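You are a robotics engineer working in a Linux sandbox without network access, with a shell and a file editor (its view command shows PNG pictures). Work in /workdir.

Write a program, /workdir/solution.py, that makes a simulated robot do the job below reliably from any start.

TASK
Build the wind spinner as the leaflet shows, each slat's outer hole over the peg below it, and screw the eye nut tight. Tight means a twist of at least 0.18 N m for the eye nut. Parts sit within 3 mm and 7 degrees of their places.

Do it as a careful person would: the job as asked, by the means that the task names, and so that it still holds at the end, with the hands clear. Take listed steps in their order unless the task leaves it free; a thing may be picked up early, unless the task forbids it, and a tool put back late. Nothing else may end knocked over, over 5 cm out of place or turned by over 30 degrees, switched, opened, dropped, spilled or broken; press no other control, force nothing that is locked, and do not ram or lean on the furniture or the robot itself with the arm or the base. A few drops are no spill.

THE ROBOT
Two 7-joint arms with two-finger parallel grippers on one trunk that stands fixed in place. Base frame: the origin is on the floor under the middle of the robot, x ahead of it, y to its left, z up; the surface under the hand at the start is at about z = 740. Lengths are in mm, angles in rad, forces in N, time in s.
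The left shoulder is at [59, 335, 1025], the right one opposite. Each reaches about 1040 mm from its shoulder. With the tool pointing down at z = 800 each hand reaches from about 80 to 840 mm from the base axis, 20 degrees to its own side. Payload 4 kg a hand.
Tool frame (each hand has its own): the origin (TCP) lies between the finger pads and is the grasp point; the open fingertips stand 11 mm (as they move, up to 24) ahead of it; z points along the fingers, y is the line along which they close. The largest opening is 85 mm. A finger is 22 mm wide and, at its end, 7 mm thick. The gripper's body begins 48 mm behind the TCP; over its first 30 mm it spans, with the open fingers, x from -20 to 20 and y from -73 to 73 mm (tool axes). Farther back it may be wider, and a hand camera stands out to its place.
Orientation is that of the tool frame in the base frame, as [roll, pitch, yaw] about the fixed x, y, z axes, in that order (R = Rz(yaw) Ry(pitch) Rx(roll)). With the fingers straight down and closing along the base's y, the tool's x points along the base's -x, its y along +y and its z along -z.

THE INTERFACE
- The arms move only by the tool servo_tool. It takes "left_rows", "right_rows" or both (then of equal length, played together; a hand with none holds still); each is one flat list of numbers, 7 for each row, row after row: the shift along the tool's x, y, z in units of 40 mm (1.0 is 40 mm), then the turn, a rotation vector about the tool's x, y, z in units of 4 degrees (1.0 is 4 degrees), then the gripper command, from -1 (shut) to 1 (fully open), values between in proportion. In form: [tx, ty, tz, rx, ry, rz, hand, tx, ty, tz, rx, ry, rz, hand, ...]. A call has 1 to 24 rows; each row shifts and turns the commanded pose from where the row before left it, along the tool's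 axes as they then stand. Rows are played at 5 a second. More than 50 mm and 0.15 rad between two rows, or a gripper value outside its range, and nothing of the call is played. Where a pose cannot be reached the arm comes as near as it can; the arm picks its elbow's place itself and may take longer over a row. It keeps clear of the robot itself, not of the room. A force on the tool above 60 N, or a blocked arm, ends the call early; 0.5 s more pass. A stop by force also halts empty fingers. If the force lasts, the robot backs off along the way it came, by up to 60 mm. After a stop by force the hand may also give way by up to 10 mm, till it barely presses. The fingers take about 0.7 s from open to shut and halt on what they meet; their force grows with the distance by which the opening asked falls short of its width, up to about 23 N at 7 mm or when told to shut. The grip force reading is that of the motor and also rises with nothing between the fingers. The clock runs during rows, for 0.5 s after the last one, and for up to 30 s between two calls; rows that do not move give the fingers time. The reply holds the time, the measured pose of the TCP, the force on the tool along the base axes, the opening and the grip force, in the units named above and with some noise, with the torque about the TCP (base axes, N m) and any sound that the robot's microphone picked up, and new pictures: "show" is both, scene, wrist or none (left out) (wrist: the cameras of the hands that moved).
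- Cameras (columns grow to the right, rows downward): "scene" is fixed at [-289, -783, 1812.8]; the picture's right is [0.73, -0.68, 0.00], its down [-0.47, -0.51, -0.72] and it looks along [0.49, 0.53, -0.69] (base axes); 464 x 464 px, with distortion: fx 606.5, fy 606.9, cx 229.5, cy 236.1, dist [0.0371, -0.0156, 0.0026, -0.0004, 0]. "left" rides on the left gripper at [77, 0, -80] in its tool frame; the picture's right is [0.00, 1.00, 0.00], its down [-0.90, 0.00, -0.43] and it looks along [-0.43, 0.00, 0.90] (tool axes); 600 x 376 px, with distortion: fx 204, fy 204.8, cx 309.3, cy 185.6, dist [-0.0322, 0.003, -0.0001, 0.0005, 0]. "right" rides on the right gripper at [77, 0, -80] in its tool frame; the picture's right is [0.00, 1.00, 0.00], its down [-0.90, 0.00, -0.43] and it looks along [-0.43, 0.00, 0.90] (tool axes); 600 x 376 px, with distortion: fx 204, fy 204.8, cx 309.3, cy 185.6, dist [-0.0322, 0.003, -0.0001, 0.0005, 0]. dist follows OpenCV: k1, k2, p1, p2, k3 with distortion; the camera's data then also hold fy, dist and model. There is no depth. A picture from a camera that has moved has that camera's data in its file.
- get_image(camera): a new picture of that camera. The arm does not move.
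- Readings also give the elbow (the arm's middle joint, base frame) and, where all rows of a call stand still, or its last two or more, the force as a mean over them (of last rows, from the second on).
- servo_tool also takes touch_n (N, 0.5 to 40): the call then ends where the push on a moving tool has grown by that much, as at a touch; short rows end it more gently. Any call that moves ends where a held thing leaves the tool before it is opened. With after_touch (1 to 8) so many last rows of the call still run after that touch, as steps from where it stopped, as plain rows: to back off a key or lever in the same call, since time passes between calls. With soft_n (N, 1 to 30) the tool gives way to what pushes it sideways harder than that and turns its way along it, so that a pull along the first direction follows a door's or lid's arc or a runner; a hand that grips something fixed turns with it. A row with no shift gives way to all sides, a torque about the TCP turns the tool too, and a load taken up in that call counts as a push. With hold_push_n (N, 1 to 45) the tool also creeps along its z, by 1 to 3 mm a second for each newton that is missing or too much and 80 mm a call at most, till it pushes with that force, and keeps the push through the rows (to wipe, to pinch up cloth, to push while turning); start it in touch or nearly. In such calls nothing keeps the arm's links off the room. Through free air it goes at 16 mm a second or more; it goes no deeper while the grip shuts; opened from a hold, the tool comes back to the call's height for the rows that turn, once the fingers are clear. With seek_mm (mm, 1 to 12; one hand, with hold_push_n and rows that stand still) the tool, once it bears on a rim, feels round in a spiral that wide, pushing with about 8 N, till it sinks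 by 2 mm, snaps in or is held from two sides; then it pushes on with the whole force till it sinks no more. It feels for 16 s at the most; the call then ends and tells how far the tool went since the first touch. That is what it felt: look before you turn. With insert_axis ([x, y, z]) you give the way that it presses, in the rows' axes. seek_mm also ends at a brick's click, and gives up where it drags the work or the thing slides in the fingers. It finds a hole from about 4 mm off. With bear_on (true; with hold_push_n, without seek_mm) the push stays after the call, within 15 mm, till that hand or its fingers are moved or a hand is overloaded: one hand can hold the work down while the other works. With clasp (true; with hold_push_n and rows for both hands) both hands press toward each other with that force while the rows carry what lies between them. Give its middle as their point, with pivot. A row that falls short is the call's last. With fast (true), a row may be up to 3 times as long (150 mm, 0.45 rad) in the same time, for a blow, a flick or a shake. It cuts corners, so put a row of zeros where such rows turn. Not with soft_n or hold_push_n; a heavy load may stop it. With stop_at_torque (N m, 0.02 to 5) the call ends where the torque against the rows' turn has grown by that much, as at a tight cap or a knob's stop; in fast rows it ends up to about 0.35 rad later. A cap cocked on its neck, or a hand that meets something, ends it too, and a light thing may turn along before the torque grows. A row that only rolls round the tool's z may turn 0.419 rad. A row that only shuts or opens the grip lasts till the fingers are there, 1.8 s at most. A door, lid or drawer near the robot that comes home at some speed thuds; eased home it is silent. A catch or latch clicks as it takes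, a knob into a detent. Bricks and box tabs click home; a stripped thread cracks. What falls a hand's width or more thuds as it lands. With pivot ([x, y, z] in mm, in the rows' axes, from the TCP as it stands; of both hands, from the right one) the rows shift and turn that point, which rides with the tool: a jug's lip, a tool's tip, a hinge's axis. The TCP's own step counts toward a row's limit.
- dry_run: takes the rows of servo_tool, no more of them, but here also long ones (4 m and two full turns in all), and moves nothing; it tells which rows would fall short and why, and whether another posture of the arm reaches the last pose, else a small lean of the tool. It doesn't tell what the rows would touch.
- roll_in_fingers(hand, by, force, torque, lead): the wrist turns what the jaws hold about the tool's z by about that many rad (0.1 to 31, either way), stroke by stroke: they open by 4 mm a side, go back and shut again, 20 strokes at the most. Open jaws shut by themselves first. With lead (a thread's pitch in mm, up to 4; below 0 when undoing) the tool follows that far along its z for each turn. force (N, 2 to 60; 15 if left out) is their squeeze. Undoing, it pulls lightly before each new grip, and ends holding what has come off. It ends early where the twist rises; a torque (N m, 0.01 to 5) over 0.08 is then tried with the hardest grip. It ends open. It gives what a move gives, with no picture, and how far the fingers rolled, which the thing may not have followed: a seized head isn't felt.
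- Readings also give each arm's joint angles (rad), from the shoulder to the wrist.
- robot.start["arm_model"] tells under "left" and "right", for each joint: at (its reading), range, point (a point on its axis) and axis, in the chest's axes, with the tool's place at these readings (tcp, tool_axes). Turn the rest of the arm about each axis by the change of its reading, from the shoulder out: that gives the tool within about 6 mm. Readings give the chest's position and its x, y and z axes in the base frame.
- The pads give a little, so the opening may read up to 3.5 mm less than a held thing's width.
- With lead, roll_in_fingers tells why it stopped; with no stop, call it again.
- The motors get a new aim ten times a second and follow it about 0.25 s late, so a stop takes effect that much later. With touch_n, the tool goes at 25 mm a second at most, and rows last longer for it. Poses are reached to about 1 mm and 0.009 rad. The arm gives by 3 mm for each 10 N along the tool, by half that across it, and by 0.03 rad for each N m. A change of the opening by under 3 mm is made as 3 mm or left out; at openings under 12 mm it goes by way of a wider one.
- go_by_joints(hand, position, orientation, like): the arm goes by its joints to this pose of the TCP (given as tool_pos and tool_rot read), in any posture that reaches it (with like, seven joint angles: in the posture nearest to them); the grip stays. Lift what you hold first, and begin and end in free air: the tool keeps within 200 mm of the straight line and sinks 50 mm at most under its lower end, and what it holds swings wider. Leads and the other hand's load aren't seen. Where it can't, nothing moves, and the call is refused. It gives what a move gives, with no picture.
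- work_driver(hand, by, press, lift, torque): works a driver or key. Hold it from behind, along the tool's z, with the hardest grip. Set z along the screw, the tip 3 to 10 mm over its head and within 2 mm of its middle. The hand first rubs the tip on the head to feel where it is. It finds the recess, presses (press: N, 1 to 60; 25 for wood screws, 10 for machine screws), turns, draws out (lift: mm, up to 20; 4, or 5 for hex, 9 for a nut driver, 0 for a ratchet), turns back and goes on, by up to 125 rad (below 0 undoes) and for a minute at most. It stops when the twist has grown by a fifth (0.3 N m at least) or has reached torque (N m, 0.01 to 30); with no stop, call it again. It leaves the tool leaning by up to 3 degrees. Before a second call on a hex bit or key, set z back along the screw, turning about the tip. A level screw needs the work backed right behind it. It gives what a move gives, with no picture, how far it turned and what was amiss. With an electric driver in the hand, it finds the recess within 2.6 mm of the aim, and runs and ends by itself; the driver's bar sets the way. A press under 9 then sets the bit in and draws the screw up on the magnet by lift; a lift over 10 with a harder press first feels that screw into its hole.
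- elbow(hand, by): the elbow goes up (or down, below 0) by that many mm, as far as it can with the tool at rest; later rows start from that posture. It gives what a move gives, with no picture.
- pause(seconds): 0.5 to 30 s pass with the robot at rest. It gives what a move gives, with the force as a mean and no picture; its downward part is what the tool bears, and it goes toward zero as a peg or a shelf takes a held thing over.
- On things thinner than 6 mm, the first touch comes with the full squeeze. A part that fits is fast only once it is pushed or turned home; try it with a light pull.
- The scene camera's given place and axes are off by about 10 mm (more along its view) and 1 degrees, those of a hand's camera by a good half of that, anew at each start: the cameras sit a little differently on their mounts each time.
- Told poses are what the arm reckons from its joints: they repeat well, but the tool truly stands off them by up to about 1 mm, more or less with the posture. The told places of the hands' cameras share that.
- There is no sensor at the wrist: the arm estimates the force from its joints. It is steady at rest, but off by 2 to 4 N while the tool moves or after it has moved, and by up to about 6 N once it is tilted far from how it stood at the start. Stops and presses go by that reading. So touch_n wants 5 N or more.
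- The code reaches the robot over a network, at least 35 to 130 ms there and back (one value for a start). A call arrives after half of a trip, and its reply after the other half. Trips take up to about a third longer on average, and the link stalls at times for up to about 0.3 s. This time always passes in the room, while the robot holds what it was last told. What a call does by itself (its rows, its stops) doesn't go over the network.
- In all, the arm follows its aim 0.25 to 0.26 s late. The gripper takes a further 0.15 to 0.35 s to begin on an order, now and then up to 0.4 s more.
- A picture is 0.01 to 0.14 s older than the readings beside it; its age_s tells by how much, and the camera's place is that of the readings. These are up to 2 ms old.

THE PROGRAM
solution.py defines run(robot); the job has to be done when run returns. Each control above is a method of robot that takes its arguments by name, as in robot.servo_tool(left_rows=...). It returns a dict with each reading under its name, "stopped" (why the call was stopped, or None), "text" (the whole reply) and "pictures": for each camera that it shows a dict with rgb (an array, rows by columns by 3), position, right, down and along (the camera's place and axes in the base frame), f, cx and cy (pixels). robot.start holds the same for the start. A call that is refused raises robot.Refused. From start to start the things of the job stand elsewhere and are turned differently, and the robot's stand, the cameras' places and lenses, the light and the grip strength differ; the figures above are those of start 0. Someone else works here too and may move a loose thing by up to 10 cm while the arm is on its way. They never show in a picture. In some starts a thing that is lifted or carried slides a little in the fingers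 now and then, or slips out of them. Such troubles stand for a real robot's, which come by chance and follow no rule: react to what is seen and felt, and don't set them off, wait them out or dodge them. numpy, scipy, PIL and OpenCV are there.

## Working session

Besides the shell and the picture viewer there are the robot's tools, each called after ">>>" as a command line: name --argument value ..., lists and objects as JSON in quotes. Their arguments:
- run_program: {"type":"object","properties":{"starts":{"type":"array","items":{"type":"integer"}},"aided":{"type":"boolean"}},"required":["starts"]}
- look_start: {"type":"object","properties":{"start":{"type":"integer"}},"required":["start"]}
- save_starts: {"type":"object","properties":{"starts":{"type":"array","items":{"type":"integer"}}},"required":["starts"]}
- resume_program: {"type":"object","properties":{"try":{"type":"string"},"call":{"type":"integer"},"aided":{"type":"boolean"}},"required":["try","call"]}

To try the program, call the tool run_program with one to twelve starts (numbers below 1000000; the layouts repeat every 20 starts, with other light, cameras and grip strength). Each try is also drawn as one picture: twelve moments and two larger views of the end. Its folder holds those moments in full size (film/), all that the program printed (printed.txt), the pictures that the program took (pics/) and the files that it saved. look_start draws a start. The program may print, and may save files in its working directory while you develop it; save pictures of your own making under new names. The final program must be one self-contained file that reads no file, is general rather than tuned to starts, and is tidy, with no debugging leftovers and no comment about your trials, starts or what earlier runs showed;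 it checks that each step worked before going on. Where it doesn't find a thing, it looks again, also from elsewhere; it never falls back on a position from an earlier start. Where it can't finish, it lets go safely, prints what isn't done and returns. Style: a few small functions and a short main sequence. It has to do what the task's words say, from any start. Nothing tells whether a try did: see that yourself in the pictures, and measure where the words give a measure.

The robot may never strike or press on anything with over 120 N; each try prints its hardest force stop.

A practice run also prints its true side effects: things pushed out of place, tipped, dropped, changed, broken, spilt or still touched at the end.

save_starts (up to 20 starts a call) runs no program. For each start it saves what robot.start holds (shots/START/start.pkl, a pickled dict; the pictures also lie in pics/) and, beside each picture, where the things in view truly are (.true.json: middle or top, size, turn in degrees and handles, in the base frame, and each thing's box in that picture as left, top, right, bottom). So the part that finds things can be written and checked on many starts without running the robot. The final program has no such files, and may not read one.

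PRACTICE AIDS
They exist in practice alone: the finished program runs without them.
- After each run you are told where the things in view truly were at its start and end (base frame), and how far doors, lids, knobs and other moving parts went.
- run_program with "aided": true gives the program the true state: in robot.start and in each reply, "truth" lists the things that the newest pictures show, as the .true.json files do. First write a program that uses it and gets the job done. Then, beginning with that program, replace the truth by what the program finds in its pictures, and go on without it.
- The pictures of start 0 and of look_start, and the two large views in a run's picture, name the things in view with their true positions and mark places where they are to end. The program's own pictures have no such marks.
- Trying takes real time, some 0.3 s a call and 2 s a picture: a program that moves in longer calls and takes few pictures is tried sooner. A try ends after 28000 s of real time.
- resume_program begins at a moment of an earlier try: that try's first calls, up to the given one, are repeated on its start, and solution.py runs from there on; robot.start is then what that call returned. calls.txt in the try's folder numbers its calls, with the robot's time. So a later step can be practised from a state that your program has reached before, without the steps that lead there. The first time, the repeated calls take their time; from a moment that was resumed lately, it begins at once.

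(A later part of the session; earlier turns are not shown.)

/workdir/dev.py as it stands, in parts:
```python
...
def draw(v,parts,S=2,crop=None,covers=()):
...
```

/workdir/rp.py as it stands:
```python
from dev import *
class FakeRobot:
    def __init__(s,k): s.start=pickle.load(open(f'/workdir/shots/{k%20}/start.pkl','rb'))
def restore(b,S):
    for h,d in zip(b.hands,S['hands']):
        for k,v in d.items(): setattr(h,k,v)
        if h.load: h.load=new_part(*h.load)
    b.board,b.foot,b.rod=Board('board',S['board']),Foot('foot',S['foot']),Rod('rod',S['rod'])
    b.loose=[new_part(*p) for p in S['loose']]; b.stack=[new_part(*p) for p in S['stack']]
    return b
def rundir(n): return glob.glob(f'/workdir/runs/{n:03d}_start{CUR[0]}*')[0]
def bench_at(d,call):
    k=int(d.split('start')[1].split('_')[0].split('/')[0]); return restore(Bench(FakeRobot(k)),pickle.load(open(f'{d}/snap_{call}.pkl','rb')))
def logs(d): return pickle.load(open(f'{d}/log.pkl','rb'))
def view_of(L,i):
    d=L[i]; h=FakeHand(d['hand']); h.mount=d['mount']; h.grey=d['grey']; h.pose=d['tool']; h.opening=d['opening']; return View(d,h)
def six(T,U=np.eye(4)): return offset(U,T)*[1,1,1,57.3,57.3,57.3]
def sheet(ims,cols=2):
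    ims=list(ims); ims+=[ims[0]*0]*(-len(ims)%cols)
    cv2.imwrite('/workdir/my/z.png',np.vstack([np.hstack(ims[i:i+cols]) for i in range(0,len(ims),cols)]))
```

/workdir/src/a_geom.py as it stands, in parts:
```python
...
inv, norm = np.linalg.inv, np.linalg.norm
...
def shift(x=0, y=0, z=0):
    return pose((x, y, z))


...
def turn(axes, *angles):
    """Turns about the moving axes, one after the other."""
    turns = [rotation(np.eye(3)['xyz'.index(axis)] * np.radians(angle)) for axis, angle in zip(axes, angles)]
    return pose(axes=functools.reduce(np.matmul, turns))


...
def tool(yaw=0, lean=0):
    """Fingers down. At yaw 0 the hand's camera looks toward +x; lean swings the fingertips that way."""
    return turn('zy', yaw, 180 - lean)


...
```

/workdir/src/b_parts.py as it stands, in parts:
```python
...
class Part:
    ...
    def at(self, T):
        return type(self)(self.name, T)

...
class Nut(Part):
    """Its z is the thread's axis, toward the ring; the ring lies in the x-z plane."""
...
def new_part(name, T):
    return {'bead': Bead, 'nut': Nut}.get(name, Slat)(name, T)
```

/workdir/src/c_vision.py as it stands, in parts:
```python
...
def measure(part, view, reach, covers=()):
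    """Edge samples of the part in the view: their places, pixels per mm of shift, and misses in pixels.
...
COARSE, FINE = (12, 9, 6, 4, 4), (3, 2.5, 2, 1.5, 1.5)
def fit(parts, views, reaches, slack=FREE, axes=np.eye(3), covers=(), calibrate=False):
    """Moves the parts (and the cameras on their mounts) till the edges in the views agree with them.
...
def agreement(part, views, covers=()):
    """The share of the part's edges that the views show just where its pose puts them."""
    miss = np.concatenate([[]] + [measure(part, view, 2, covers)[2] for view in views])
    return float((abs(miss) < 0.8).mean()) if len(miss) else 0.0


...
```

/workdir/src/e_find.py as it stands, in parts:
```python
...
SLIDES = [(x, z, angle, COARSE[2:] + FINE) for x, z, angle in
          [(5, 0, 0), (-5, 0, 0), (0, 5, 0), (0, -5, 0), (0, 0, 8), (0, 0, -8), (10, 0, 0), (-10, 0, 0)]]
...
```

```bash
cd /workdir; awk '$1>=166 && $1<=212' runs/030_start56/trace.txt | sed 's/ M\[[^]]*\]//; s/ q\[[^]]*\]//' | cut -c1-200; grep -E '^\[(1[6-9][0-9]|20[0-9]) ' runs/030_start56/printed.txt | cut -c1-220
```

```text
166 468.6 servo l n2  p[464.8 178.3 990.7] r[-180.    30.   103.1] F[0.2 2.1 0.6] op85.2 gf0.1 
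167 473.0 go_by l n0  p[579.4  59.1 990.3] r[177.5  23.9  35.6] F[-0.8  1.2  1. ] op85.2 gf0.1 
168 474.4 servo l n4  p[579.4  59.  848. ] r[177.5  24.1  35.6] F[-0.9  0.9  1.7] op85.2 gf0.0 
169 475.3 servo l n1  p[579.1  59.  848.1] r[177.5  23.9  35.7] F[-1.4  0.6  1.3] op85.2 gf0.0 
170 476.8 servo l n1  p[579.1  59.  848. ] r[177.5  24.   35.7] F[-1.2  0.8  1.4] op39.1 gf0.0 
171 477.9 servo l n1  p[565.8  47.4 811.4] r[177.7  23.7  35.1] F[-0.7  1.   0.4] op39.1 gf0.0 
172 479.9 servo l n7 {'touch_n': 9} p[557.   39.6 783.5] r[177.7  23.7  35.1] F[-0.3  1.3 -0.1] op39.1 gf0.1 
173 481.2 servo l n1  p[557.2  39.8 783.9] r[177.6  23.7  35.1] F[-0.5  1.4 -0.1] op24.0 gf38.1 
174 483.6 servo l n1 {'touch_n': 15} p[557.4  39.9 824.4] r[177.6  23.6  35.1] F[-0.7  0.5 -0.9] op24.0 gf37.7 
175 485.0 servo l n4  p[578.2  58.7 989.8] r[177.7  23.6  35.2] F[-0.3  1.3 -1.5] op24.0 gf37.7 
176 486.0 servo l n1  p[578.4  58.4 989.7] r[177.6  23.7  35.2] F[-0.5  1.6 -1.2] op24.0 gf38.2 
177 491.1 go_by l n0  p[ 472.9  -69.5 1023. ] r[132.7  54.6  48.3] F[0.2 1.  0.8] op24.0 gf38.1 
178 492.0 servo l n1  p[ 473.   -69.6 1022.8] r[132.7  54.6  48.3] F[0.2 1.  0.8] op24.0 gf38.1 
179 493.8 servo r n1  p[ 380.4 -520.1 1059.8] r[-179.9    0.    59.8] F[-0.7  0.2 -0.1] op22.3 gf0.0 
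180 497.8 go_by r n0  p[ 443.8 -234.3 1086.9] r[-114.7  -24.9    0.1] F[-2.2 -0.4 -0.2] op22.3 gf0.0 
181 498.8 servo r n2  p[ 458.2 -160.8 1056.5] r[-114.7  -24.8    0.2] F[-1.7 -0.5  1.2] op22.3 gf0.1 
182 500.6 servo r n6 {'touch_n': 9} p[ 463.1 -133.9 1045.4] r[-114.8  -24.8    0.1] F[-1.2 -1.8  0.9] op22.3 gf0.3 
183 502.1 servo r n1  p[ 463.6 -134.7 1045. ] r[-114.5  -24.4   -0.4] F[-0.4 -2.4  1.4] op7.6 gf38.3 
184 503.4 servo l n1  p[ 473.3  -69.9 1022.8] r[132.8  54.2  48.5] F[-0.1  1.4  1.4] op40.0 gf0.1 
185 504.7 servo l n3  p[ 452.7   29.5 1066.7] r[132.7  54.2  48.6] F[0.7 1.1 0.4] op40.0 gf0.1 
186 511.0 go_by l n0  p[ 380.3  520.4 1060.5] r[-179.9    0.   -60.1] F[-0.3  0.5  0.4] op40.0 gf0.1 
187 511.8 servo r n1  p[ 463.2 -134.3 1045.5] r[-114.3  -24.8    0. ] F[-1.6  0.3  0.1] op7.2 gf37.4 
188 513.4 servo r n1  p[ 463.4 -134.1 1065.3] r[-114.4  -24.8    0. ] F[-2.2  0.1 -1.6] op7.2 gf37.4 
189 517.9 go_by r n0  p[ 484.6 -211.7 1064.3] r[-179.6    0.6   89.2] F[-0.6  0.6 -0.1] op7.2 gf37.8 
190 518.9 servo r n2  p[ 484.1 -211.8  990.1] r[-179.8    0.5   89.2] F[-0.5 -0.8  0.8] op7.2 gf37.8 
191 520.4 servo r n4  p[ 484.  -212.2  840.1] r[-179.7    0.5   89.2] F[-0.4 -0.6  1.2] op7.2 gf37.4 
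192 523.5 servo r n16 {'touch_n': 7} p[ 485.  -213.   812.6] r[-179.9    0.4   89.2] F[ 0.6 -0.1  1.8] op6.8 gf37.5 stopped in row 12 (right hand): the force on the tool changed by as much as was aske
193 525.3 servo r n5  p[ 482.6 -210.6  990.1] r[-179.9    0.5   89.2] F[-1.1 -1.5 -1. ] op6.8 gf37.9 
194 526.1 servo r n1  p[ 485.1 -211.8  989.5] r[179.9   0.9  89.2] F[-1.8 -1.2 -0.3] op6.8 gf37.7 
195 527.0 servo r n1  p[ 484.6 -211.1 1014.6] r[-180.     0.9   89.2] F[-0.1 -0.4 -0.3] op6.8 gf38.0 
196 536.9 go_by r n0  p[ 485.3 -203.6 1015.5] r[180.    0.7 -90.4] F[-0.2 -1.2  0.2] op6.8 gf37.4 
197 537.7 servo r n1  p[ 485.5 -203.5  989.9] r[180.    0.7 -90.4] F[-1.1 -0.3  0.4] op6.8 gf37.5 
198 539.1 servo r n4  p[ 485.6 -202.8  840.1] r[-179.9    0.7  -90.4] F[-0.8  0.   0.8] op6.8 gf38.1 
199 542.2 servo r n16 {'touch_n': 7} p[ 485.8 -202.7  812.4] r[180.    0.6 -90.4] F[-1.1  0.4  2.5] op6.8 gf38.1 stopped in row 12 (right hand): the force on the tool changed by as much as was asked; 
200 544.0 servo r n5  p[ 484.8 -203.4  990.7] r[-180.     0.6  -90.9] F[-0.6 -0.1 -1.5] op6.8 gf38.2 
201 544.9 servo r n1  p[ 485.  -203.3 1015.1] r[-180.     0.6  -90.9] F[-1.  -1.  -0.8] op6.8 gf37.8 
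202 555.0 go_by r n0  p[ 484.3 -252.  1014.6] r[179.8   0.6  89.5] F[-0.5  0.1 -0.3] op6.8 gf37.8 
203 555.9 servo r n1  p[ 484.3 -252.   990.1] r[179.9   0.6  89.4] F[-0.1  0.2  0. ] op6.8 gf37.3 
204 557.4 servo r n4  p[ 484.3 -252.1  840.1] r[179.8   0.7  89.4] F[-0.9 -0.1  0.4] op6.8 gf37.7 
205 560.3 servo r n16 {'touch_n': 7} p[ 484.2 -252.4  812.4] r[179.8   0.6  89.4] F[-0.5  0.4  2.6] op6.8 gf38.0 stopped in row 11 (right hand): the force on the tool changed by as much as was asked; 
206 562.0 servo r n5  p[ 485.1 -252.2  990.8] r[-179.6    0.4   89.1] F[-1.3 -1.  -0.3] op6.8 gf37.5 
207 563.0 servo r n1  p[ 485.2 -251.9 1014.4] r[-179.5    0.4   89.1] F[-1.3 -1.4  1. ] op6.8 gf37.5 
208 566.8 go_by r n0  p[ 534.7  -47.5 1026.8] r[-180.     0.1 -180. ] F[ 0.4 -0.7  1. ] op6.8 gf37.9 
209 576.5 servo r n24 {'touch_n': 7} p[535.2 -47.6 812.2] r[-180.     0.1  179.9] F[-0.1 -1.2  3.5] op6.8 gf38.0 stopped in row 23 (right hand): the force on the tool changed by as much as was asked; 
210 578.5 servo r n1  p[535.3 -47.5 812.3] r[-180.     0.   179.9] F[ 0.2 -0.9  2.9] op85.2 gf0.1 
211 580.2 servo r n5  p[ 535.   -48.3 1026.9] r[ 179.9    0.1 -180. ] F[0.5 0.  0.2] op85.2 gf0.0 
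212 581.2 servo l n2  p[ 379.9  520.  1130.7] r[-179.8    0.   -60.2] F[0.2 1.5 0.9] op40.0 gf0.0 
[161 462s r348]    set down; calls 3 height 1.3 l p[473.1 143.7 842.7] F[0.  1.2 1. ] M[-0.15 -0.05 -0.04] op28.1 gf37.8 
[165 467s r353]    see orange [ 0.02 -0.2   0.97 -0.1  -0.07  0.19] 0.99
[166 469s r353] == step 4 red
[166 469s r354]   pick nut [550.36  34.26 768.16] h-53.3 t106.1 left lean 130 w23.5 op39.5 r5.1
[175 485s r364]   picked True hover fix [ 0.31  0.14  0.76  0.19 -0.71  0.15] l p[578.2  58.7 989.8] F[-0.3  1.3 -1.5] M[-0.06 -0.12  0.12] op24.0 gf37.7 
[175 485s r364]   hand over
[176 486s r366]    look 45 inhand [ 0.42  0.63  0.19 -1.87  0.41  0.02] ag 0.92
[178 492s r370]    look 46 inhand [ 0.11  7.71  7.33  1.74  0.06 -0.05] ag 0.84
[185 505s r377]   handed over r p[ 463.6 -134.7 1045. ] F[-0.4 -2.4  1.4] M[-0.11  0.29 -0.34] op7.6 gf38.3 
[187 512s r382]    look 47 inhand [ 5.56 -0.76  4.22 -0.32 -0.72  0.13] ag 0.71
[187 512s r382]   lay down
[206 562s r419]   put aside
```

```bash
cd /workdir; cat > t19.py <<'EOF'
from rp import *
d=sys.argv[1]; L=logs(d); ims=[]
for i in map(int,sys.argv[2:]):
    v=view_of(L,i); p=new_part(L[i]['load'],v.tool@L[i]['grip'])
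    ims.append(draw(v,[p],4,(210,90,410,290)))
sheet(ims,len(ims) if len(ims)<4 else 3)
EOF
python t19.py runs/030_start56 45 46 47
```

```text
(no output)
```

View /workdir/my/z.png

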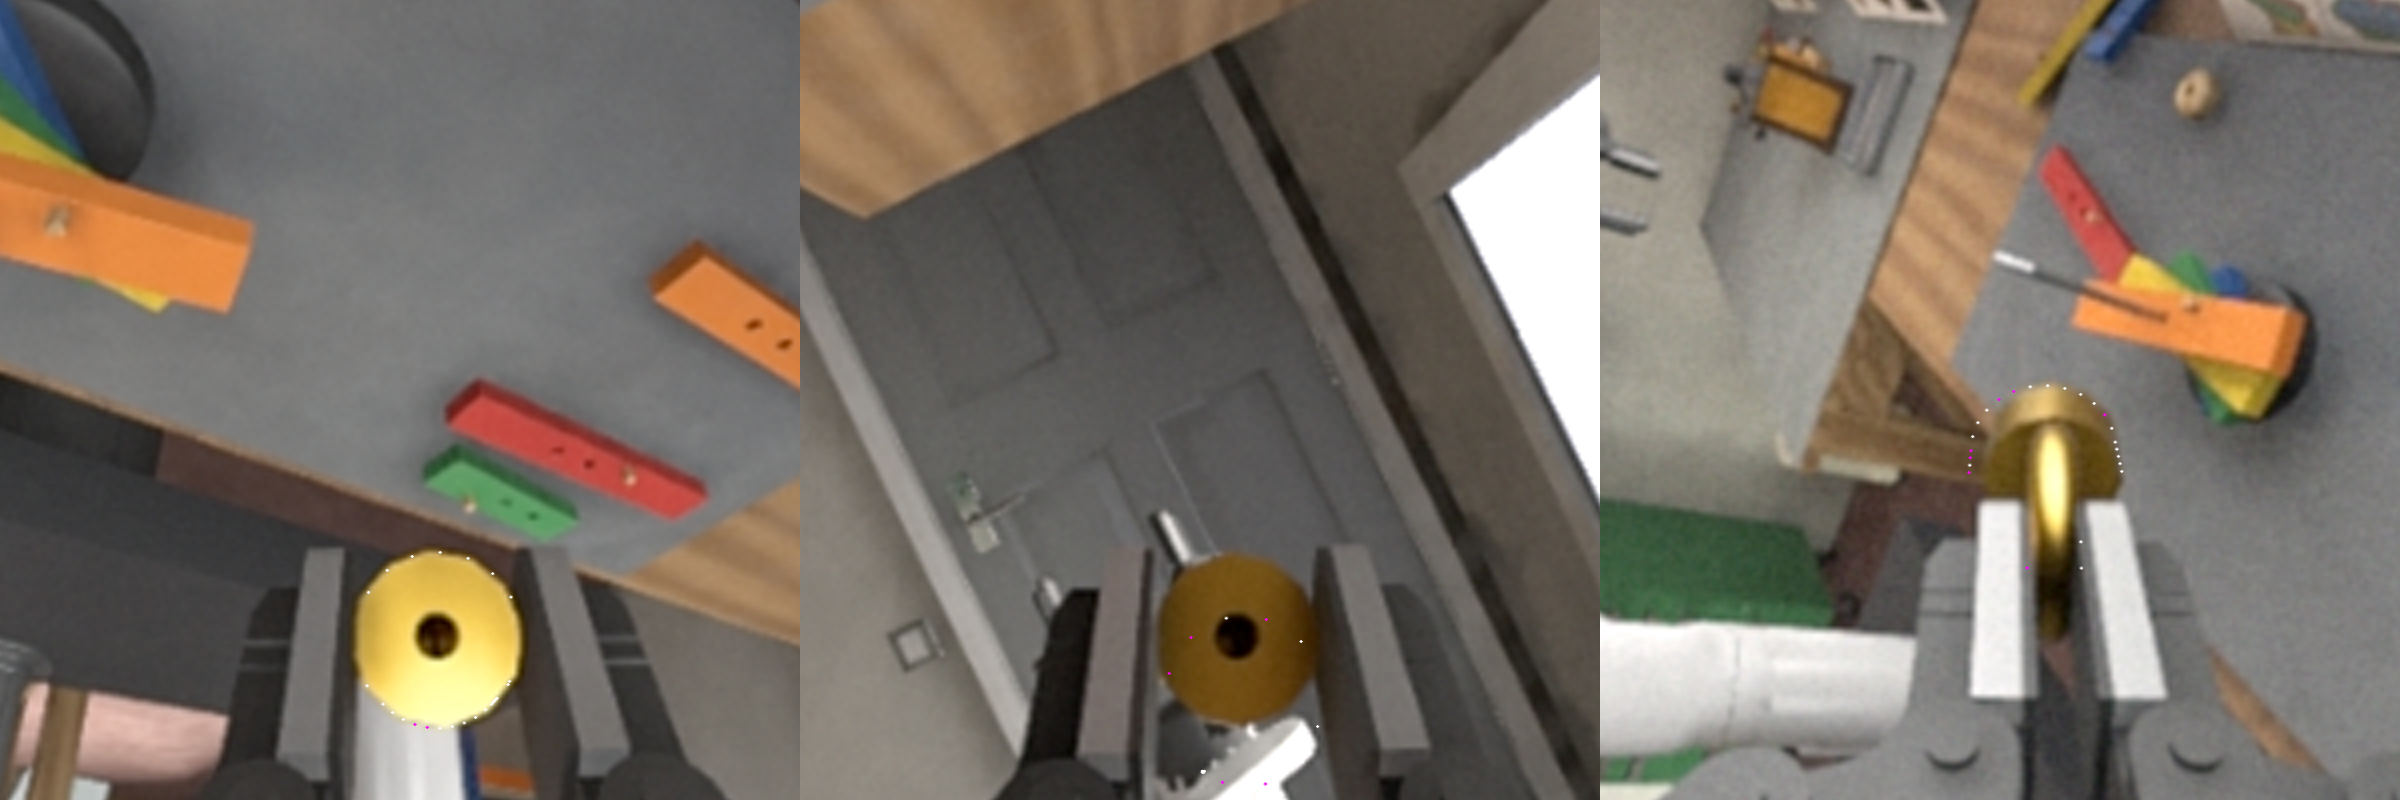

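```bash
cd /workdir; cat > t20.py <<'EOF'
from rp import *
L=logs('runs/030_start56')
def allfits(part,view):
    for x, z, angle, reaches in [(0, 0, 0, ()),(0, 0, 0, FINE), (0, 0, 0, COARSE + FINE), *SLIDES]:
        guess = part.at(view.tool @ shift(x, 0, z) @ turn('y', angle) @ inv(view.tool) @ part.T)
        fit([guess], [view], reaches, (3, 0.5, 3, 1, 5, 1), view.tool[:3, :3])
        print(x,z,angle,six(inv(view.tool)@guess.T,inv(view.tool)@part.T),round(agreement(guess,[view]),2),len(measure(guess,view,2)[2]))
v=view_of(L,46); allfits(Nut('nut',v.tool@L[45]['grip']),v)
print(L[45]['grip'],L[47]['grip'])
v=view_of(L,47); allfits(Nut('nut',v.tool@L[47]['grip']@inv(shift(5.56,-.76,4.22))),v)
EOF
python t20.py
```

```text
0 0 0 [ 0.  0. -0. -0. -0.  0.] 0.42 24
0 0 0 [-1.39 -0.54  1.87  0.2  -0.52  0.03] 0.74 27
0 0 0 [-1.38 -0.54  1.86  0.17 -0.55  0.  ] 0.74 27
5 0 0 [ 3.58 -0.44 -1.3   0.13 -3.21  0.19] 0.61 23
-5 0 0 [-2.19 -0.43  2.66  0.16 -0.7   0.01] 0.67 27
0 5 0 [-2.36 -0.29  3.03  0.15 -1.12  0.07] 0.7 27
0 -5 0 [ 1.66 -0.61 -2.6   0.18  1.88 -0.07] 0.68 31
0 0 8 [ 0.56 -0.37 -1.54  0.02  7.66  0.02] 0.24 17
0 0 -8 [-2.14 -0.35  2.95  0.07 -3.1   0.13] 0.61 23
10 0 0 [12.08  0.16  1.13 -0.08  2.7  -0.09] 0.25 28
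-10 0 0 [-10.48   0.23  -0.73   0.11   0.17   0.05] 0.32 25
[[ 0.   -0.62 -0.79 -2.92]
 [ 1.    0.    0.    0.42]
 [-0.   -0.79  0.62 17.98]
 [ 0.    0.    0.    1.  ]] [[ 1.   -0.01 -0.01  5.11]
 [-0.01 -1.   -0.    0.72]
 [-0.01  0.   -1.   44.14]
 [ 0.    0.    0.    1.  ]]
0 0 0 [ 0.  0.  0. -0. -0. -0.] 0.33 15
0 0 0 [ 0.13 -0.2   0.46 -0.05  0.37  0.  ] 0.41 17
0 0 0 [ 4.56  0.83 -1.69 -0.29  0.99 -0.17] 0.74 23
5 0 0 [ 5.29  0.76 -2.95 -0.2   2.08 -0.11] 0.65 23
-5 0 0 [-3.95  0.11  0.81  0.   -0.76  0.  ] 0.33 12
0 5 0 [ 2.32  0.7   3.25 -0.18  0.74 -0.08] 0.32 22
0 -5 0 [ 5.68  0.69 -4.46 -0.33  0.44 -0.13] 0.68 25
0 0 8 [ 5.8   0.81 -2.56  1.25  9.15  0.1 ] 0.7 27
0 0 -8 [-4.71  0.17  0.31  0.03 -8.34  0.  ] 0.36 11
10 0 0 [ 9.35 -0.04 -1.72 -0.01 -0.53 -0.01] 0.52 29
-10 0 0 [-10.   0.   0.  -0.  -0.  -0.] 0.0 0
```

```bash
cd /workdir; for d in runs/01[3-9]* runs/02[0-2]* runs/030*; do grep -H inhand $d/printed.txt | python -c "
import sys,re,numpy as np
n=0
for l in sys.stdin:
    m=re.search(r'inhand \[([^\]]*)\] ag (\S+)',l); v=np.array(m.group(1).split(),float); n+=1
    if np.abs(v[:3]).max()>2 or np.abs(v[3:]).max()>2.5: print(l.strip()[5:140])
print('   n',n)
"; done
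```

```text
   n 0
   n 0
   n 0
   n 0
   n 0
   n 0
   n 0
   n 0
   n 0
   n 0
   n 0
   n 0
   n 0
   n 0
   n 0
   n 0
   n 0
   n 0
   n 0
   n 0
016_start0/printed.txt:[43 140s r91]    look 15 inhand [-2.37 -0.15  0.3  -0.19  0.34 -0.13] ag 0.72
016_start0/printed.txt:[238 615s r406]    look 60 inhand [ 0.26  0.2  -2.9   0.02  0.25  0.  ] ag 1.0
   n 15
017_start0/printed.txt:[43 122s r67]    look 15 inhand [-2.33 -0.16  0.19 -0.2   0.48 -0.11] ag 0.84
017_start0/printed.txt:[188 456s r278]    look 47 inhand [-0.4   0.07 -2.15  0.03  0.84 -0.  ] ag 1.0
017_start0/printed.txt:[339 760s r610]    look 70 inhand [ 2.2   0.36  0.11 -0.4  -0.35 -0.71] ag 0.97
   n 27
017_start22/printed.txt:[342 871s r505]    look 113 inhand [-2.33  1.19  0.43 -0.31  0.46 -0.1 ] ag 0.93
   n 6
   n 0
   n 0
   n 0
   n 0
   n 2
030_start42/printed.txt:[167 352s r319]    look 35 inhand [ 0.1   0.01 -4.54  0.07  1.23  0.11] ag 0.93
030_start42/printed.txt:[459 1074s r848]    look 117 inhand [ 0.85  0.06 -2.43 -0.06  3.87 -0.12] ag 0.87
030_start42/printed.txt:[505 1156s r934]    look 124 inhand [ 6.38  0.83  0.55 -0.8  -0.43 -0.  ] ag 0.9
   n 31
030_start45/printed.txt:[183 441s r348]    look 44 inhand [-2.01  0.38 -2.86 -0.12 -1.68  0.04] ag 0.85
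030_start45/printed.txt:[427 988s r817]    look 98 inhand [-0.1  -0.28 -3.91  0.24 -1.18  0.05] ag 0.98
030_start45/printed.txt:[429 991s r819]    look 99 inhand [ 1.13  0.17  2.55 -0.11  2.11 -0.04] ag 0.92
   n 28
030_start50/printed.txt:[326 862s r633]    look 86 inhand [-1.09  2.03  0.81 -2.36 -1.72 -0.15] ag 0.84
   n 30
030_start56/printed.txt:[178 492s r370]    look 46 inhand [ 0.11  7.71  7.33  1.74  0.06 -0.05] ag 0.84
030_start56/printed.txt:[187 512s r382]    look 47 inhand [ 5.56 -0.76  4.22 -0.32 -0.72  0.13] ag 0.71
   n 21
```

```bash
cd /workdir; grep -l hold_push runs/*/trace.txt runs/*/calls.txt 2>/dev/null; for r in 023 024 025 026 027 028 029; do echo == $r; grep -h hold_push runs/${r}_start0/trace.txt | sed 's/ q\[[^]]*\]//' | cut -c1-230 | head -8; done; grep -h -e twist -e borne runs/030_start50/printed.txt | cut -c1-220
```

```text
runs/023_start0/trace.txt
runs/024_start0/trace.txt
== 023
419 898.3 servo r n3 {'hold_push_n': 5, 'stop_at_torque': 0.3} p[389.3 -34.4 974.2] r[-179.6   -0.4  -27.4] F[-1.9 -1.2  4.3] M[-0.01 -0.35  0.03] op6.8 gf23.1 
420 899.7 servo r n3 {'hold_push_n': 5, 'stop_at_torque': 0.3} p[389.  -34.4 974.2] r[-179.7   -0.1  -57.5] F[-2.9 -0.3  4.1] M[ 0.12 -0.57 -0.02] op6.8 gf22.8 
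421 901.1 servo r n3 {'hold_push_n': 5, 'stop_at_torque': 0.3} p[388.6 -34.4 974.1] r[-179.7    0.1  -87.7] F[-2.2 -0.7  4.2] M[-0.16 -0.38  0.04] op6.8 gf22.7 
422 902.4 servo r n3 {'hold_push_n': 5, 'stop_at_torque': 0.3} p[388.7 -34.8 974.1] r[-179.6    0.1 -117.5] F[-1.7 -0.6  3.7] M[-0.08 -0.26  0.06] op6.8 gf23.1 
423 903.8 servo r n3 {'hold_push_n': 5, 'stop_at_torque': 0.3} p[388.8 -34.5 974.2] r[-180.     0.2 -147.5] F[-2.4 -0.5  7.8] M[-0.04 -0.38  0.08] op6.8 gf22.8 
424 905.1 servo r n3 {'hold_push_n': 5, 'stop_at_torque': 0.3} p[387.6 -34.3 970.8] r[ 180.     0.2 -177.4] F[-2.4 -1.9  0.2] M[-0.01 -0.17 -0.01] op6.8 gf22.2 
425 906.5 servo r n3 {'hold_push_n': 5, 'stop_at_torque': 0.3} p[390.2 -35.4 971.2] r[179.7   0.9 162.2] F[1.3 2.6 3.9] M[-0.46 -0.64 -0.03] op6.8 gf22.4 
426 907.3 servo r n3 {'hold_push_n': 5, 'stop_at_torque': 0.3} p[389.4 -36.  971.3] r[179.6   0.9 161.9] F[1.1 3.5 3.4] M[-0.41 -0.66 -0.03] op6.8 gf22.7 
== 024
419 917.3 servo r n2 {'hold_push_n': 6, 'seek_mm': 3} p[387.1 -35.3 970.1] r[179.8   0.3 130.7] F[-1.5  1.4  6.4] M[-0.28 -0.52 -0.12] op6.8 gf23.5 
420 926.1 servo r n8 {'hold_push_n': 5, 'stop_at_torque': 0.25} p[386.9 -35.3 969.6] r[-179.7   -0.1  -48.4] F[-0.8  3.   3.9] M[-0.36 -0.45  0.  ] op6.8 gf22.9 
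424 939.9 servo r n8 {'hold_push_n': 15, 'stop_at_torque': 0.25} p[386.6 -35.1 966. ] r[-179.7   -0.2  -47.9] F[-1.8 -1.  16.1] M[-0.16 -0.08  0.08] op6.8 gf23.0 
428 951.6 servo r n24 {'hold_push_n': 15, 'stop_at_torque': 0.25} p[386.9 -35.5 950.8] r[-179.7   -0.4  -48.2] F[-3.6  0.8 15.3] M[-0.44 -0.55  0.16] op22.0 gf22.6 
432 960.2 servo r n24 {'hold_push_n': 15, 'stop_at_torque': 0.25} p[386.7 -35.2 938.2] r[179.8   0.   86.9] F[-1.2  1.7  2.1] M[-0.34 -0.27  0.09] op27.9 gf22.7 stopped in row 7 (right hand): the torque grew by the amount asked; t
== 025
== 026
== 027
== 028
== 029
[493 1184s r969]       borne -0.04
[552 1313s r1101]    twist 170 3 0.3 -> 170 0.18 r p[396.   35.2 969.5] F[0.8 1.9 0.8] M[-0.11 -0.3   0.18] op6.9 gf29.9 
[567 1353s r1185]    twist 180 12 0.3 -> 180 0.26 l p[397.3  34.1 967.5] F[0.  0.8 1.7] M[-0.02  0.13  0.13] op6.9 gf29.6 
[568 1354s r1190]       borne 0.26
[573 1361s r1229]    twist 25 14 0.45 -> 25 0.1 l p[397.   34.8 967.3] F[-0.2  1.3  0.6] M[-0.14  0.03  0.07] op6.9 gf29.5 
[574 1362s r1235]       borne 0.04
[579 1378s r1310]    twist 180 14 0.3 -> 180 0.03 l p[397.   33.7 965.7] F[ 0.6 -1.   0.3] M[ 0.07 -0.08  0.01] op6.9 gf29.6 
[580 1381s r1319]       borne -0.01
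[585 1388s r1371]    twist 45 16 0.3 -> 45 0.07 l p[397.6  34.9 965.5] F[1.7 0.9 0.2] M[0.   0.07 0.05] op6.9 gf29.6 
[586 1389s r1377]       borne 0.03
[591 1405s r1455]    twist 166 16 0.3 -> 166 0.06 l p[396.5  34.  964.9] F[ 1.6 -1.  -0.2] M[ 0.05 -0.05  0.13] op6.9 gf29.5 
[592 1406s r1461]       borne -0.1
[598 1423s r1543]    twist 178 18 0.3 -> 179 0.13 l p[396.4  33.5 964.5] F[-0.8 -1.4 -0.5] M[-0.18 -0.02  0.08] op6.9 gf30.2 
[599 1424s r1549]       borne -0.01
[604 1440s r1630]    twist 180 20 0.3 -> 180 0.18 l p[396.6  33.7 963.9] F[-0.9 -1.8  0.1] M[ 0.02 -0.16  0.08] op6.9 gf29.7 
[605 1442s r1637]       borne 0.16
[610 1454s r1688]    twist 25 20 0.45 -> 25 0.0 l p[397.8  35.1 963.7] F[-0.4 -1.2 -2.2] M[-0.01  0.05  0.03] op6.9 gf29.7 
[611 1455s r1696]       borne -0.14
[616 1466s r1765]    twist 160 20 0.3 -> 160 0.21 l p[396.5  33.5 963.4] F[ 1.1 -1.1  0.4] M[ 0.09 -0.17  0.15] op6.9 gf29.7 
[617 1467s r1772]       borne 0.15
[622 1483s r1852]    twist 179 20 0.3 -> 179 0.01 l p[396.5  34.  962.9] F[ 0.4 -2.  -0.2] M[-0.06  0.03  0.  ] op6.9 gf29.9 
[623 1484s r1857]       borne -0.11
[629 1502s r1936]    twist 180 20 0.3 -> 180 0.18 l p[396.1  33.5 962.4] F[ 1.6 -0.9  0.6] M[0.01 0.07 0.09] op6.9 gf29.5 
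[630 1503s r1942]       borne 0.08
[635 1519s r2018]    twist 180 20 0.3 -> 180 0.2 l p[396.3  33.6 962.1] F[ 1.7 -2.2  2.7] M[0.13 0.05 0.2 ] op6.9 gf30.0 
[636 1520s r2025]       borne 0.19
[641 1532s r2072]    twist 25 20 0.45 -> 25 0.1 l p[397.5  35.4 961.8] F[ 1.4 -1.5 -0.1] M[0.05 0.   0.15] op6.9 gf29.6 
[642 1534s r2078]       borne 0.14
[648 1545s r2160]    twist 160 20 0.3 -> 161 0.06 l p[396.8  33.7 961.3] F[ 1.6 -0.1 -0.8] M[-0.02  0.03  0.04] op6.9 gf29.7 
[649 1547s r2166]       borne 0.0
[654 1563s r2249]    twist 179 20 0.3 -> 145 0.2 l p[397.5  33.3 973.1] F[ -0.6   0.8 -10.7] M[-0.02 -0.08  0.13] op6.9 gf29.8 
[655 1565s r2255]       borne 0.1
[661 1574s r2298]    twist 25 20 0.45 -> 24 0.5 l p[398.1  32.3 961. ] F[-0.2 -1.4  0.5] M[ 0.23 -0.12  0.14] op7.2 gf29.6 
[662 1575s r2304]       borne 0.54
[663 1576s r2304]       borne 0.54
```

```bash
cd /workdir; nproc; awk '$1>=417 && $1<=436' runs/024_start0/trace.txt | sed 's/ q\[[^]]*\]//' | cut -c1-260; sed -n 1,60p runs/024_start0/printed.txt | cut -c1-200; awk '$1>=640 && $1<=664' runs/030_start50/trace.txt | sed 's/ q\[[^]]*\]//' | cut -c1-230
```

```text
2
417 898.2 servo r n24  p[387.6 -34.2 977.7] r[-180.     0.   131.6] F[-1.2 -0.6 -0.7] M[ 0.06 -0.29  0.04] op6.8 gf22.7 
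418 900.2 servo r n9 {'touch_n': 7} p[387.5 -33.9 973.8] r[179.9   0.  131.5] F[-1.6 -0.5  1.4] M[ 0.1  -0.29  0.05] op6.8 gf22.8 stopped in row 7 (right hand): the force on the tool changed by as much as was asked; the commanded pose now lies on the row's lin
419 917.3 servo r n2 {'hold_push_n': 6, 'seek_mm': 3} p[387.1 -35.3 970.1] r[179.8   0.3 130.7] F[-1.5  1.4  6.4] M[-0.28 -0.52 -0.12] op6.8 gf23.5 
420 926.1 servo r n8 {'hold_push_n': 5, 'stop_at_torque': 0.25} p[386.9 -35.3 969.6] r[-179.7   -0.1  -48.4] F[-0.8  3.   3.9] M[-0.36 -0.45  0.  ] op6.8 gf22.9 
421 927.8 servo r n1  p[386.9 -35.4 969.5] r[-179.8   -0.2  -48.4] F[-2.6  1.6 -0.5] M[-0.32 -0.46 -0.01] op46.5 gf0.1 
422 930.9 servo r n8  p[386.4 -36.9 967.2] r[179.9  -0.1 132.1] F[-1.8  0.   3.6] M[-0.07 -0.36  0.02] op46.5 gf0.0 
423 932.3 servo r n1  p[386.9 -35.9 966.7] r[179.9   0.3 131.9] F[-0.7  1.7  2.4] M[-0.15 -0.43 -0.05] op6.8 gf22.7 
424 939.9 servo r n8 {'hold_push_n': 15, 'stop_at_torque': 0.25} p[386.6 -35.1 966. ] r[-179.7   -0.2  -47.9] F[-1.8 -1.  16.1] M[-0.16 -0.08  0.08] op6.8 gf23.0 
425 941.6 servo r n1  p[386.7 -35.2 966. ] r[-179.9   -0.1  -47.9] F[-1.5  0.5 -1.2] M[-0.11 -0.27  0.05] op46.5 gf0.2 
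426 944.9 servo r n8  p[385.9 -36.9 957.5] r[180.    0.  132.1] F[-1.7  0.6  0.9] M[-0.14 -0.32  0.  ] op46.5 gf0.1 
427 946.3 servo r n1  p[386.4 -36.1 957.4] r[180.    0.1 131.6] F[-0.8  2.7  0.6] M[-0.21 -0.52  0.04] op23.9 gf22.9 
428 951.6 servo r n24 {'hold_push_n': 15, 'stop_at_torque': 0.25} p[386.9 -35.5 950.8] r[-179.7   -0.4  -48.2] F[-3.6  0.8 15.3] M[-0.44 -0.55  0.16] op22.0 gf22.6 
429 953.2 servo r n1  p[386.9 -35.5 950.9] r[-179.7   -0.4  -48.3] F[-3.5  2.4  1.9] M[-0.47 -0.58  0.13] op46.5 gf0.1 
430 956.5 servo r n8  p[386.6 -36.5 943.3] r[179.7   0.2 132. ] F[-3.1  0.2 -0.4] M[-0.09 -0.71 -0.07] op46.5 gf0.1 
431 957.8 servo r n1  p[386.5 -36.3 943.7] r[179.8   0.3 131.9] F[-2.5  1.3 -0.6] M[-0.12 -0.75 -0.06] op27.6 gf22.8 
432 960.2 servo r n24 {'hold_push_n': 15, 'stop_at_torque': 0.25} p[386.7 -35.2 938.2] r[179.8   0.   86.9] F[-1.2  1.7  2.1] M[-0.34 -0.27  0.09] op27.9 gf22.7 stopped in row 7 (right hand): the torque grew by the amount asked; the commanded pose is now the m
[399 864s r1]   pick nut [ 465.67 -199.27  754.33] h-134.1 t0.0 right lean 0 w6.4 op22.4 r9.9
[409 880s r14]   picked; hover fix [ 0.67  0.19 -0.09  0.01 -0.04 -0.76] r p[ 465.2 -200.4  990.1] F[-2.8  1.1 -0.8] M[-0.17 -0.45  0.08] op6.8 gf23.3 
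[413 890s r21]    look 1 inhand [ 0.78 -0.46  0.64  0.11  0.05 -0.  ] ag 1.0
[415 892s r23]    look 2 inhand [ 0.04  0.29 -0.29 -0.07 -0.16  0.  ] ag 1.0
[415 892s r23]    follow True rod moved [0.49 0.25] rod-top [-0.  0.] turn 0.0
[415 892s r23] grip [-0.77 -0.16 40.22] [-0.77 -0.16 40.22 -0.08  0.08 -0.14] q [ 0.74  0.51  0.04  1.33 -0.02  1.3  -1.63]
[415 892s r23] sense -1.0 back 185.0653678272559
[418 900s r33] touch 0.25367178225280895 r p[387.5 -33.9 973.8] F[-1.6 -0.5  1.4] M[ 0.1  -0.29  0.05] op6.8 gf22.8 stopped in row 7 (right hand): the force on the tool changed by as much as was asked
[419 917s r149] seek -3.44 r p[387.1 -35.3 970.1] F[-1.5  1.4  6.4] M[-0.28 -0.52 -0.12] op6.8 gf23.5 
['right_joint angles: [0.257, 0.475, -0.71, 1.621, 0.337, 1.166, 1.236]', 'right_elbow: [244.1, -289.0, 1401.0]', "right joints allow a turn about the tool's z of: [5.76, -2.618]", 'the right tool wen
[420 926s r210] turn -3.95 r p[386.9 -35.3 969.6] F[-0.8  3.   3.9] M[-0.36 -0.45  0.  ] op6.8 gf22.9  -1.571
[423 932s r226]   regrip -6.84 r p[386.9 -35.9 966.7] F[-0.7  1.7  2.4] M[-0.15 -0.43 -0.05] op6.8 gf22.7 
[424 940s r297] turn -7.55 r p[386.6 -35.1 966. ] F[-1.8 -1.  16.1] M[-0.16 -0.08  0.08] op6.8 gf23.0  -1.822
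[427 946s r313]   regrip -16.14 r p[386.4 -36.1 957.4] F[-0.8  2.7  0.6] M[-0.21 -0.52  0.04] op23.9 gf22.9 
[428 952s r360] turn -22.75 r p[386.9 -35.5 950.8] F[-3.6  0.8 15.3] M[-0.44 -0.55  0.16] op22.0 gf22.6  -1.862
[431 958s r379]   regrip -29.84 r p[386.5 -36.3 943.7] F[-2.5  1.3 -0.6] M[-0.12 -0.75 -0.06] op27.6 gf22.8 
[432 958s r411]   stopped: servo_tool stopped in row 7 (right hand): the torque grew by the amount asked; the commanded pose is now the measured one
[432 960s r411] turn -35.35 r p[386.7 -35.2 938.2] F[-1.2  1.7  2.1] M[-0.34 -0.27  0.09] op27.9 gf22.7 stopped in row 7 (right hand): the torque grew by the amount asked; the commanded pose is now th
time: 960.2
left_tool_pos: [380.1, 519.7, 1060.0]
left_tool_rot: [3.142, 0.0, -1.051]
left_wrist_force: [0.1, -0.3, 1.1]
left_moment: [0.21, 0.01, -0.11]
left_opening: 84.9
left_grip_force: 0.0
left_joint angles: [-0.529, 0.157, 0.012, 1.641, -0.002, 1.344, 1.592]
left_elbow: [113.8, 368.0, 1440.0]
right_tool_pos: [386.7, -35.2, 938.2]
right_tool_rot: [3.138, 0.0, 1.517]
right_wrist_force: [-1.2, 1.7, 2.1]
right_moment: [-0.34, -0.27, 0.09]
right_opening: 27.9
right_grip_force: 22.7
right_joint angles: [-0.017, 0.902, -1.454, 1.67, 0.911, 1.417, -0.042]
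right_elbow: [386.0, -347.2, 1290.9]
right joints allow a turn about the tool's z of: [4.887, -3.316]
chest position: [0.0, 0.1, 1025.0]
chest axes: [[1.0, 0.0, 0.0], [0.0, 1.0, 0.0], [0.0, 0.0, 1.0]]
stopped in row 7 (right hand): the torque grew by the amount asked; the commanded pose is now the measured one
640 1531.4 servo l n4 {'stop_at_torque': 0.45} p[397.8  34.9 961.7] r[179.8   0.1  40.6] F[-1.7  1.8 30.5] M[0.19 0.33 0.1 ] op6.9 gf30.1 
641 1532.2 servo l n1  p[397.5  35.4 961.8] r[179.8   0.1  40.6] F[ 1.4 -1.5 -0.1] M[0.05 0.   0.15] op6.9 gf29.6 
642 1533.7 servo l n1  p[397.3  36.  961.5] r[179.8   0.1  40.6] F[-0.2 -0.3 -1.2] M[ 0.03 -0.16 -0.04] op46.5 gf0.1 
643 1534.5 servo l n1  p[395.7  36.5 964.7] r[-179.7   -0.1   40.6] F[-0.8  1.  -0.3] M[-0.2 -0.1  0. ] op46.5 gf0.0 
644 1535.3 servo l n1  p[396.8  34.6 965.8] r[179.8   0.1  40.6] F[-0.2  0.5  0.2] M[ 0.02 -0.06  0.17] op46.5 gf0.0 
645 1536.7 servo l n1  p[397.   34.3 965.8] r[179.8   0.   40.6] F[ 1.3 -1.4  0. ] M[ 0.13 -0.01  0.17] op6.9 gf29.5 
646 1539.3 servo l n10  p[397.4  34.5 961.7] r[179.8   0.1  40.6] F[-5.3  4.3 30.2] M[0.41 0.26 0.17] op6.9 gf30.3 
647 1544.4 servo l n22 {'stop_at_torque': 0.3} p[396.8  33.7 961.2] r[-179.7   -0.1 -120. ] F[-2.2  3.7 28.2] M[0.21 0.37 0.06] op6.9 gf29.8 
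648 1545.2 servo l n1  p[396.8  33.7 961.3] r[-179.9   -0.1 -120. ] F[ 1.6 -0.1 -0.8] M[-0.02  0.03  0.04] op6.9 gf29.7 
649 1546.6 servo l n1  p[396.9  33.7 961.3] r[-179.5   -0.4 -120. ] F[ 0.   0.3 -0.3] M[-0.03  0.04  0.06] op46.5 gf0.1 
650 1552.1 servo l n24  p[397.   34.5 965.3] r[-179.9    0.1   60.1] F[1.3 0.2 1.1] M[-0.04  0.18  0.21] op46.5 gf0.2 
651 1553.5 servo l n1  p[397.4  34.6 965.2] r[179.9   0.2  60.1] F[1.5 0.4 0.7] M[-0.22 -0.07  0.12] op6.9 gf29.5 
652 1556.1 servo l n10  p[397.4  34.3 961.4] r[179.7   0.4  60.1] F[-4.7  4.2 30.9] M[0.16 0.19 0.03] op6.9 gf30.0 
653 1562.3 servo l n24 {'stop_at_torque': 0.3} p[397.2  34.2 961. ] r[-179.9   -0.1  -84.8] F[-1.1  0.9  1.2] M[ 0.08 -0.11  0.2 ] op6.9 gf30.0 stopped in row 20 (left hand): the torque grew by the amount asked; the commanded pose
654 1563.2 servo l n1  p[397.5  33.3 973.1] r[-179.9   -0.2  -84.7] F[ -0.6   0.8 -10.7] M[-0.02 -0.08  0.13] op6.9 gf29.8 
655 1565.2 servo l n1  p[398.4  33.  974. ] r[-179.8   -0.2  -84.7] F[-0.5 -0.6  0.4] M[ 0.22 -0.12  0.1 ] op46.5 gf0.0 
656 1566.0 servo l n1  p[397.8  34.3 968.3] r[-179.9   -0.2  -84.7] F[ 0.5 -0.4  0.7] M[ 0.06 -0.01  0.12] op46.5 gf0.0 
657 1566.8 servo l n1  p[395.5  35.1 964.4] r[-180.     0.3  -84.7] F[-0.3  0.3  0.3] M[ 0.08 -0.09  0.12] op46.5 gf0.2 
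658 1568.3 servo l n1  p[396.8  35.1 964.5] r[-179.8    0.2  -84.6] F[2.  0.8 0.3] M[ 0.01 -0.24  0.06] op6.9 gf29.8 
659 1570.9 servo l n10  p[398.4  34.6 960.9] r[-179.8   -0.1  -84.6] F[-0.1  5.4 29.2] M[0.09 0.35 0.21] op6.9 gf30.0 
660 1572.7 servo l n4 {'stop_at_torque': 0.45} p[398.5  32.8 960.9] r[-179.5   -0.2 -108.7] F[ 0.5  1.  27.7] M[0.3  0.34 0.5 ] op7.2 gf29.5 
661 1573.5 servo l n1  p[398.1  32.3 961. ] r[-179.8   -0.2 -109.7] F[-0.2 -1.4  0.5] M[ 0.23 -0.12  0.14] op7.2 gf29.6 
662 1575.0 servo l n1  p[397.7  32.5 961.6] r[-179.4    0.2 -109.7] F[ 0.1 -0.1  0.9] M[ 0.16 -0.05 -0.04] op46.5 gf0.0 
663 1575.8 servo l n1  p[397.8  32.4 961.6] r[-179.4    0.1 -109.7] F[ 0.1 -0.1  1. ] M[ 0.15 -0.04 -0.04] op46.5 gf0.0 
664 1576.8 servo l n2  p[ 397.3   33.4 1031.8] r[-179.3    0.1 -109.7] F[-0.6  0.4 -0.3] M[-0.04 -0.16 -0.04] op46.5 gf0.0 
```

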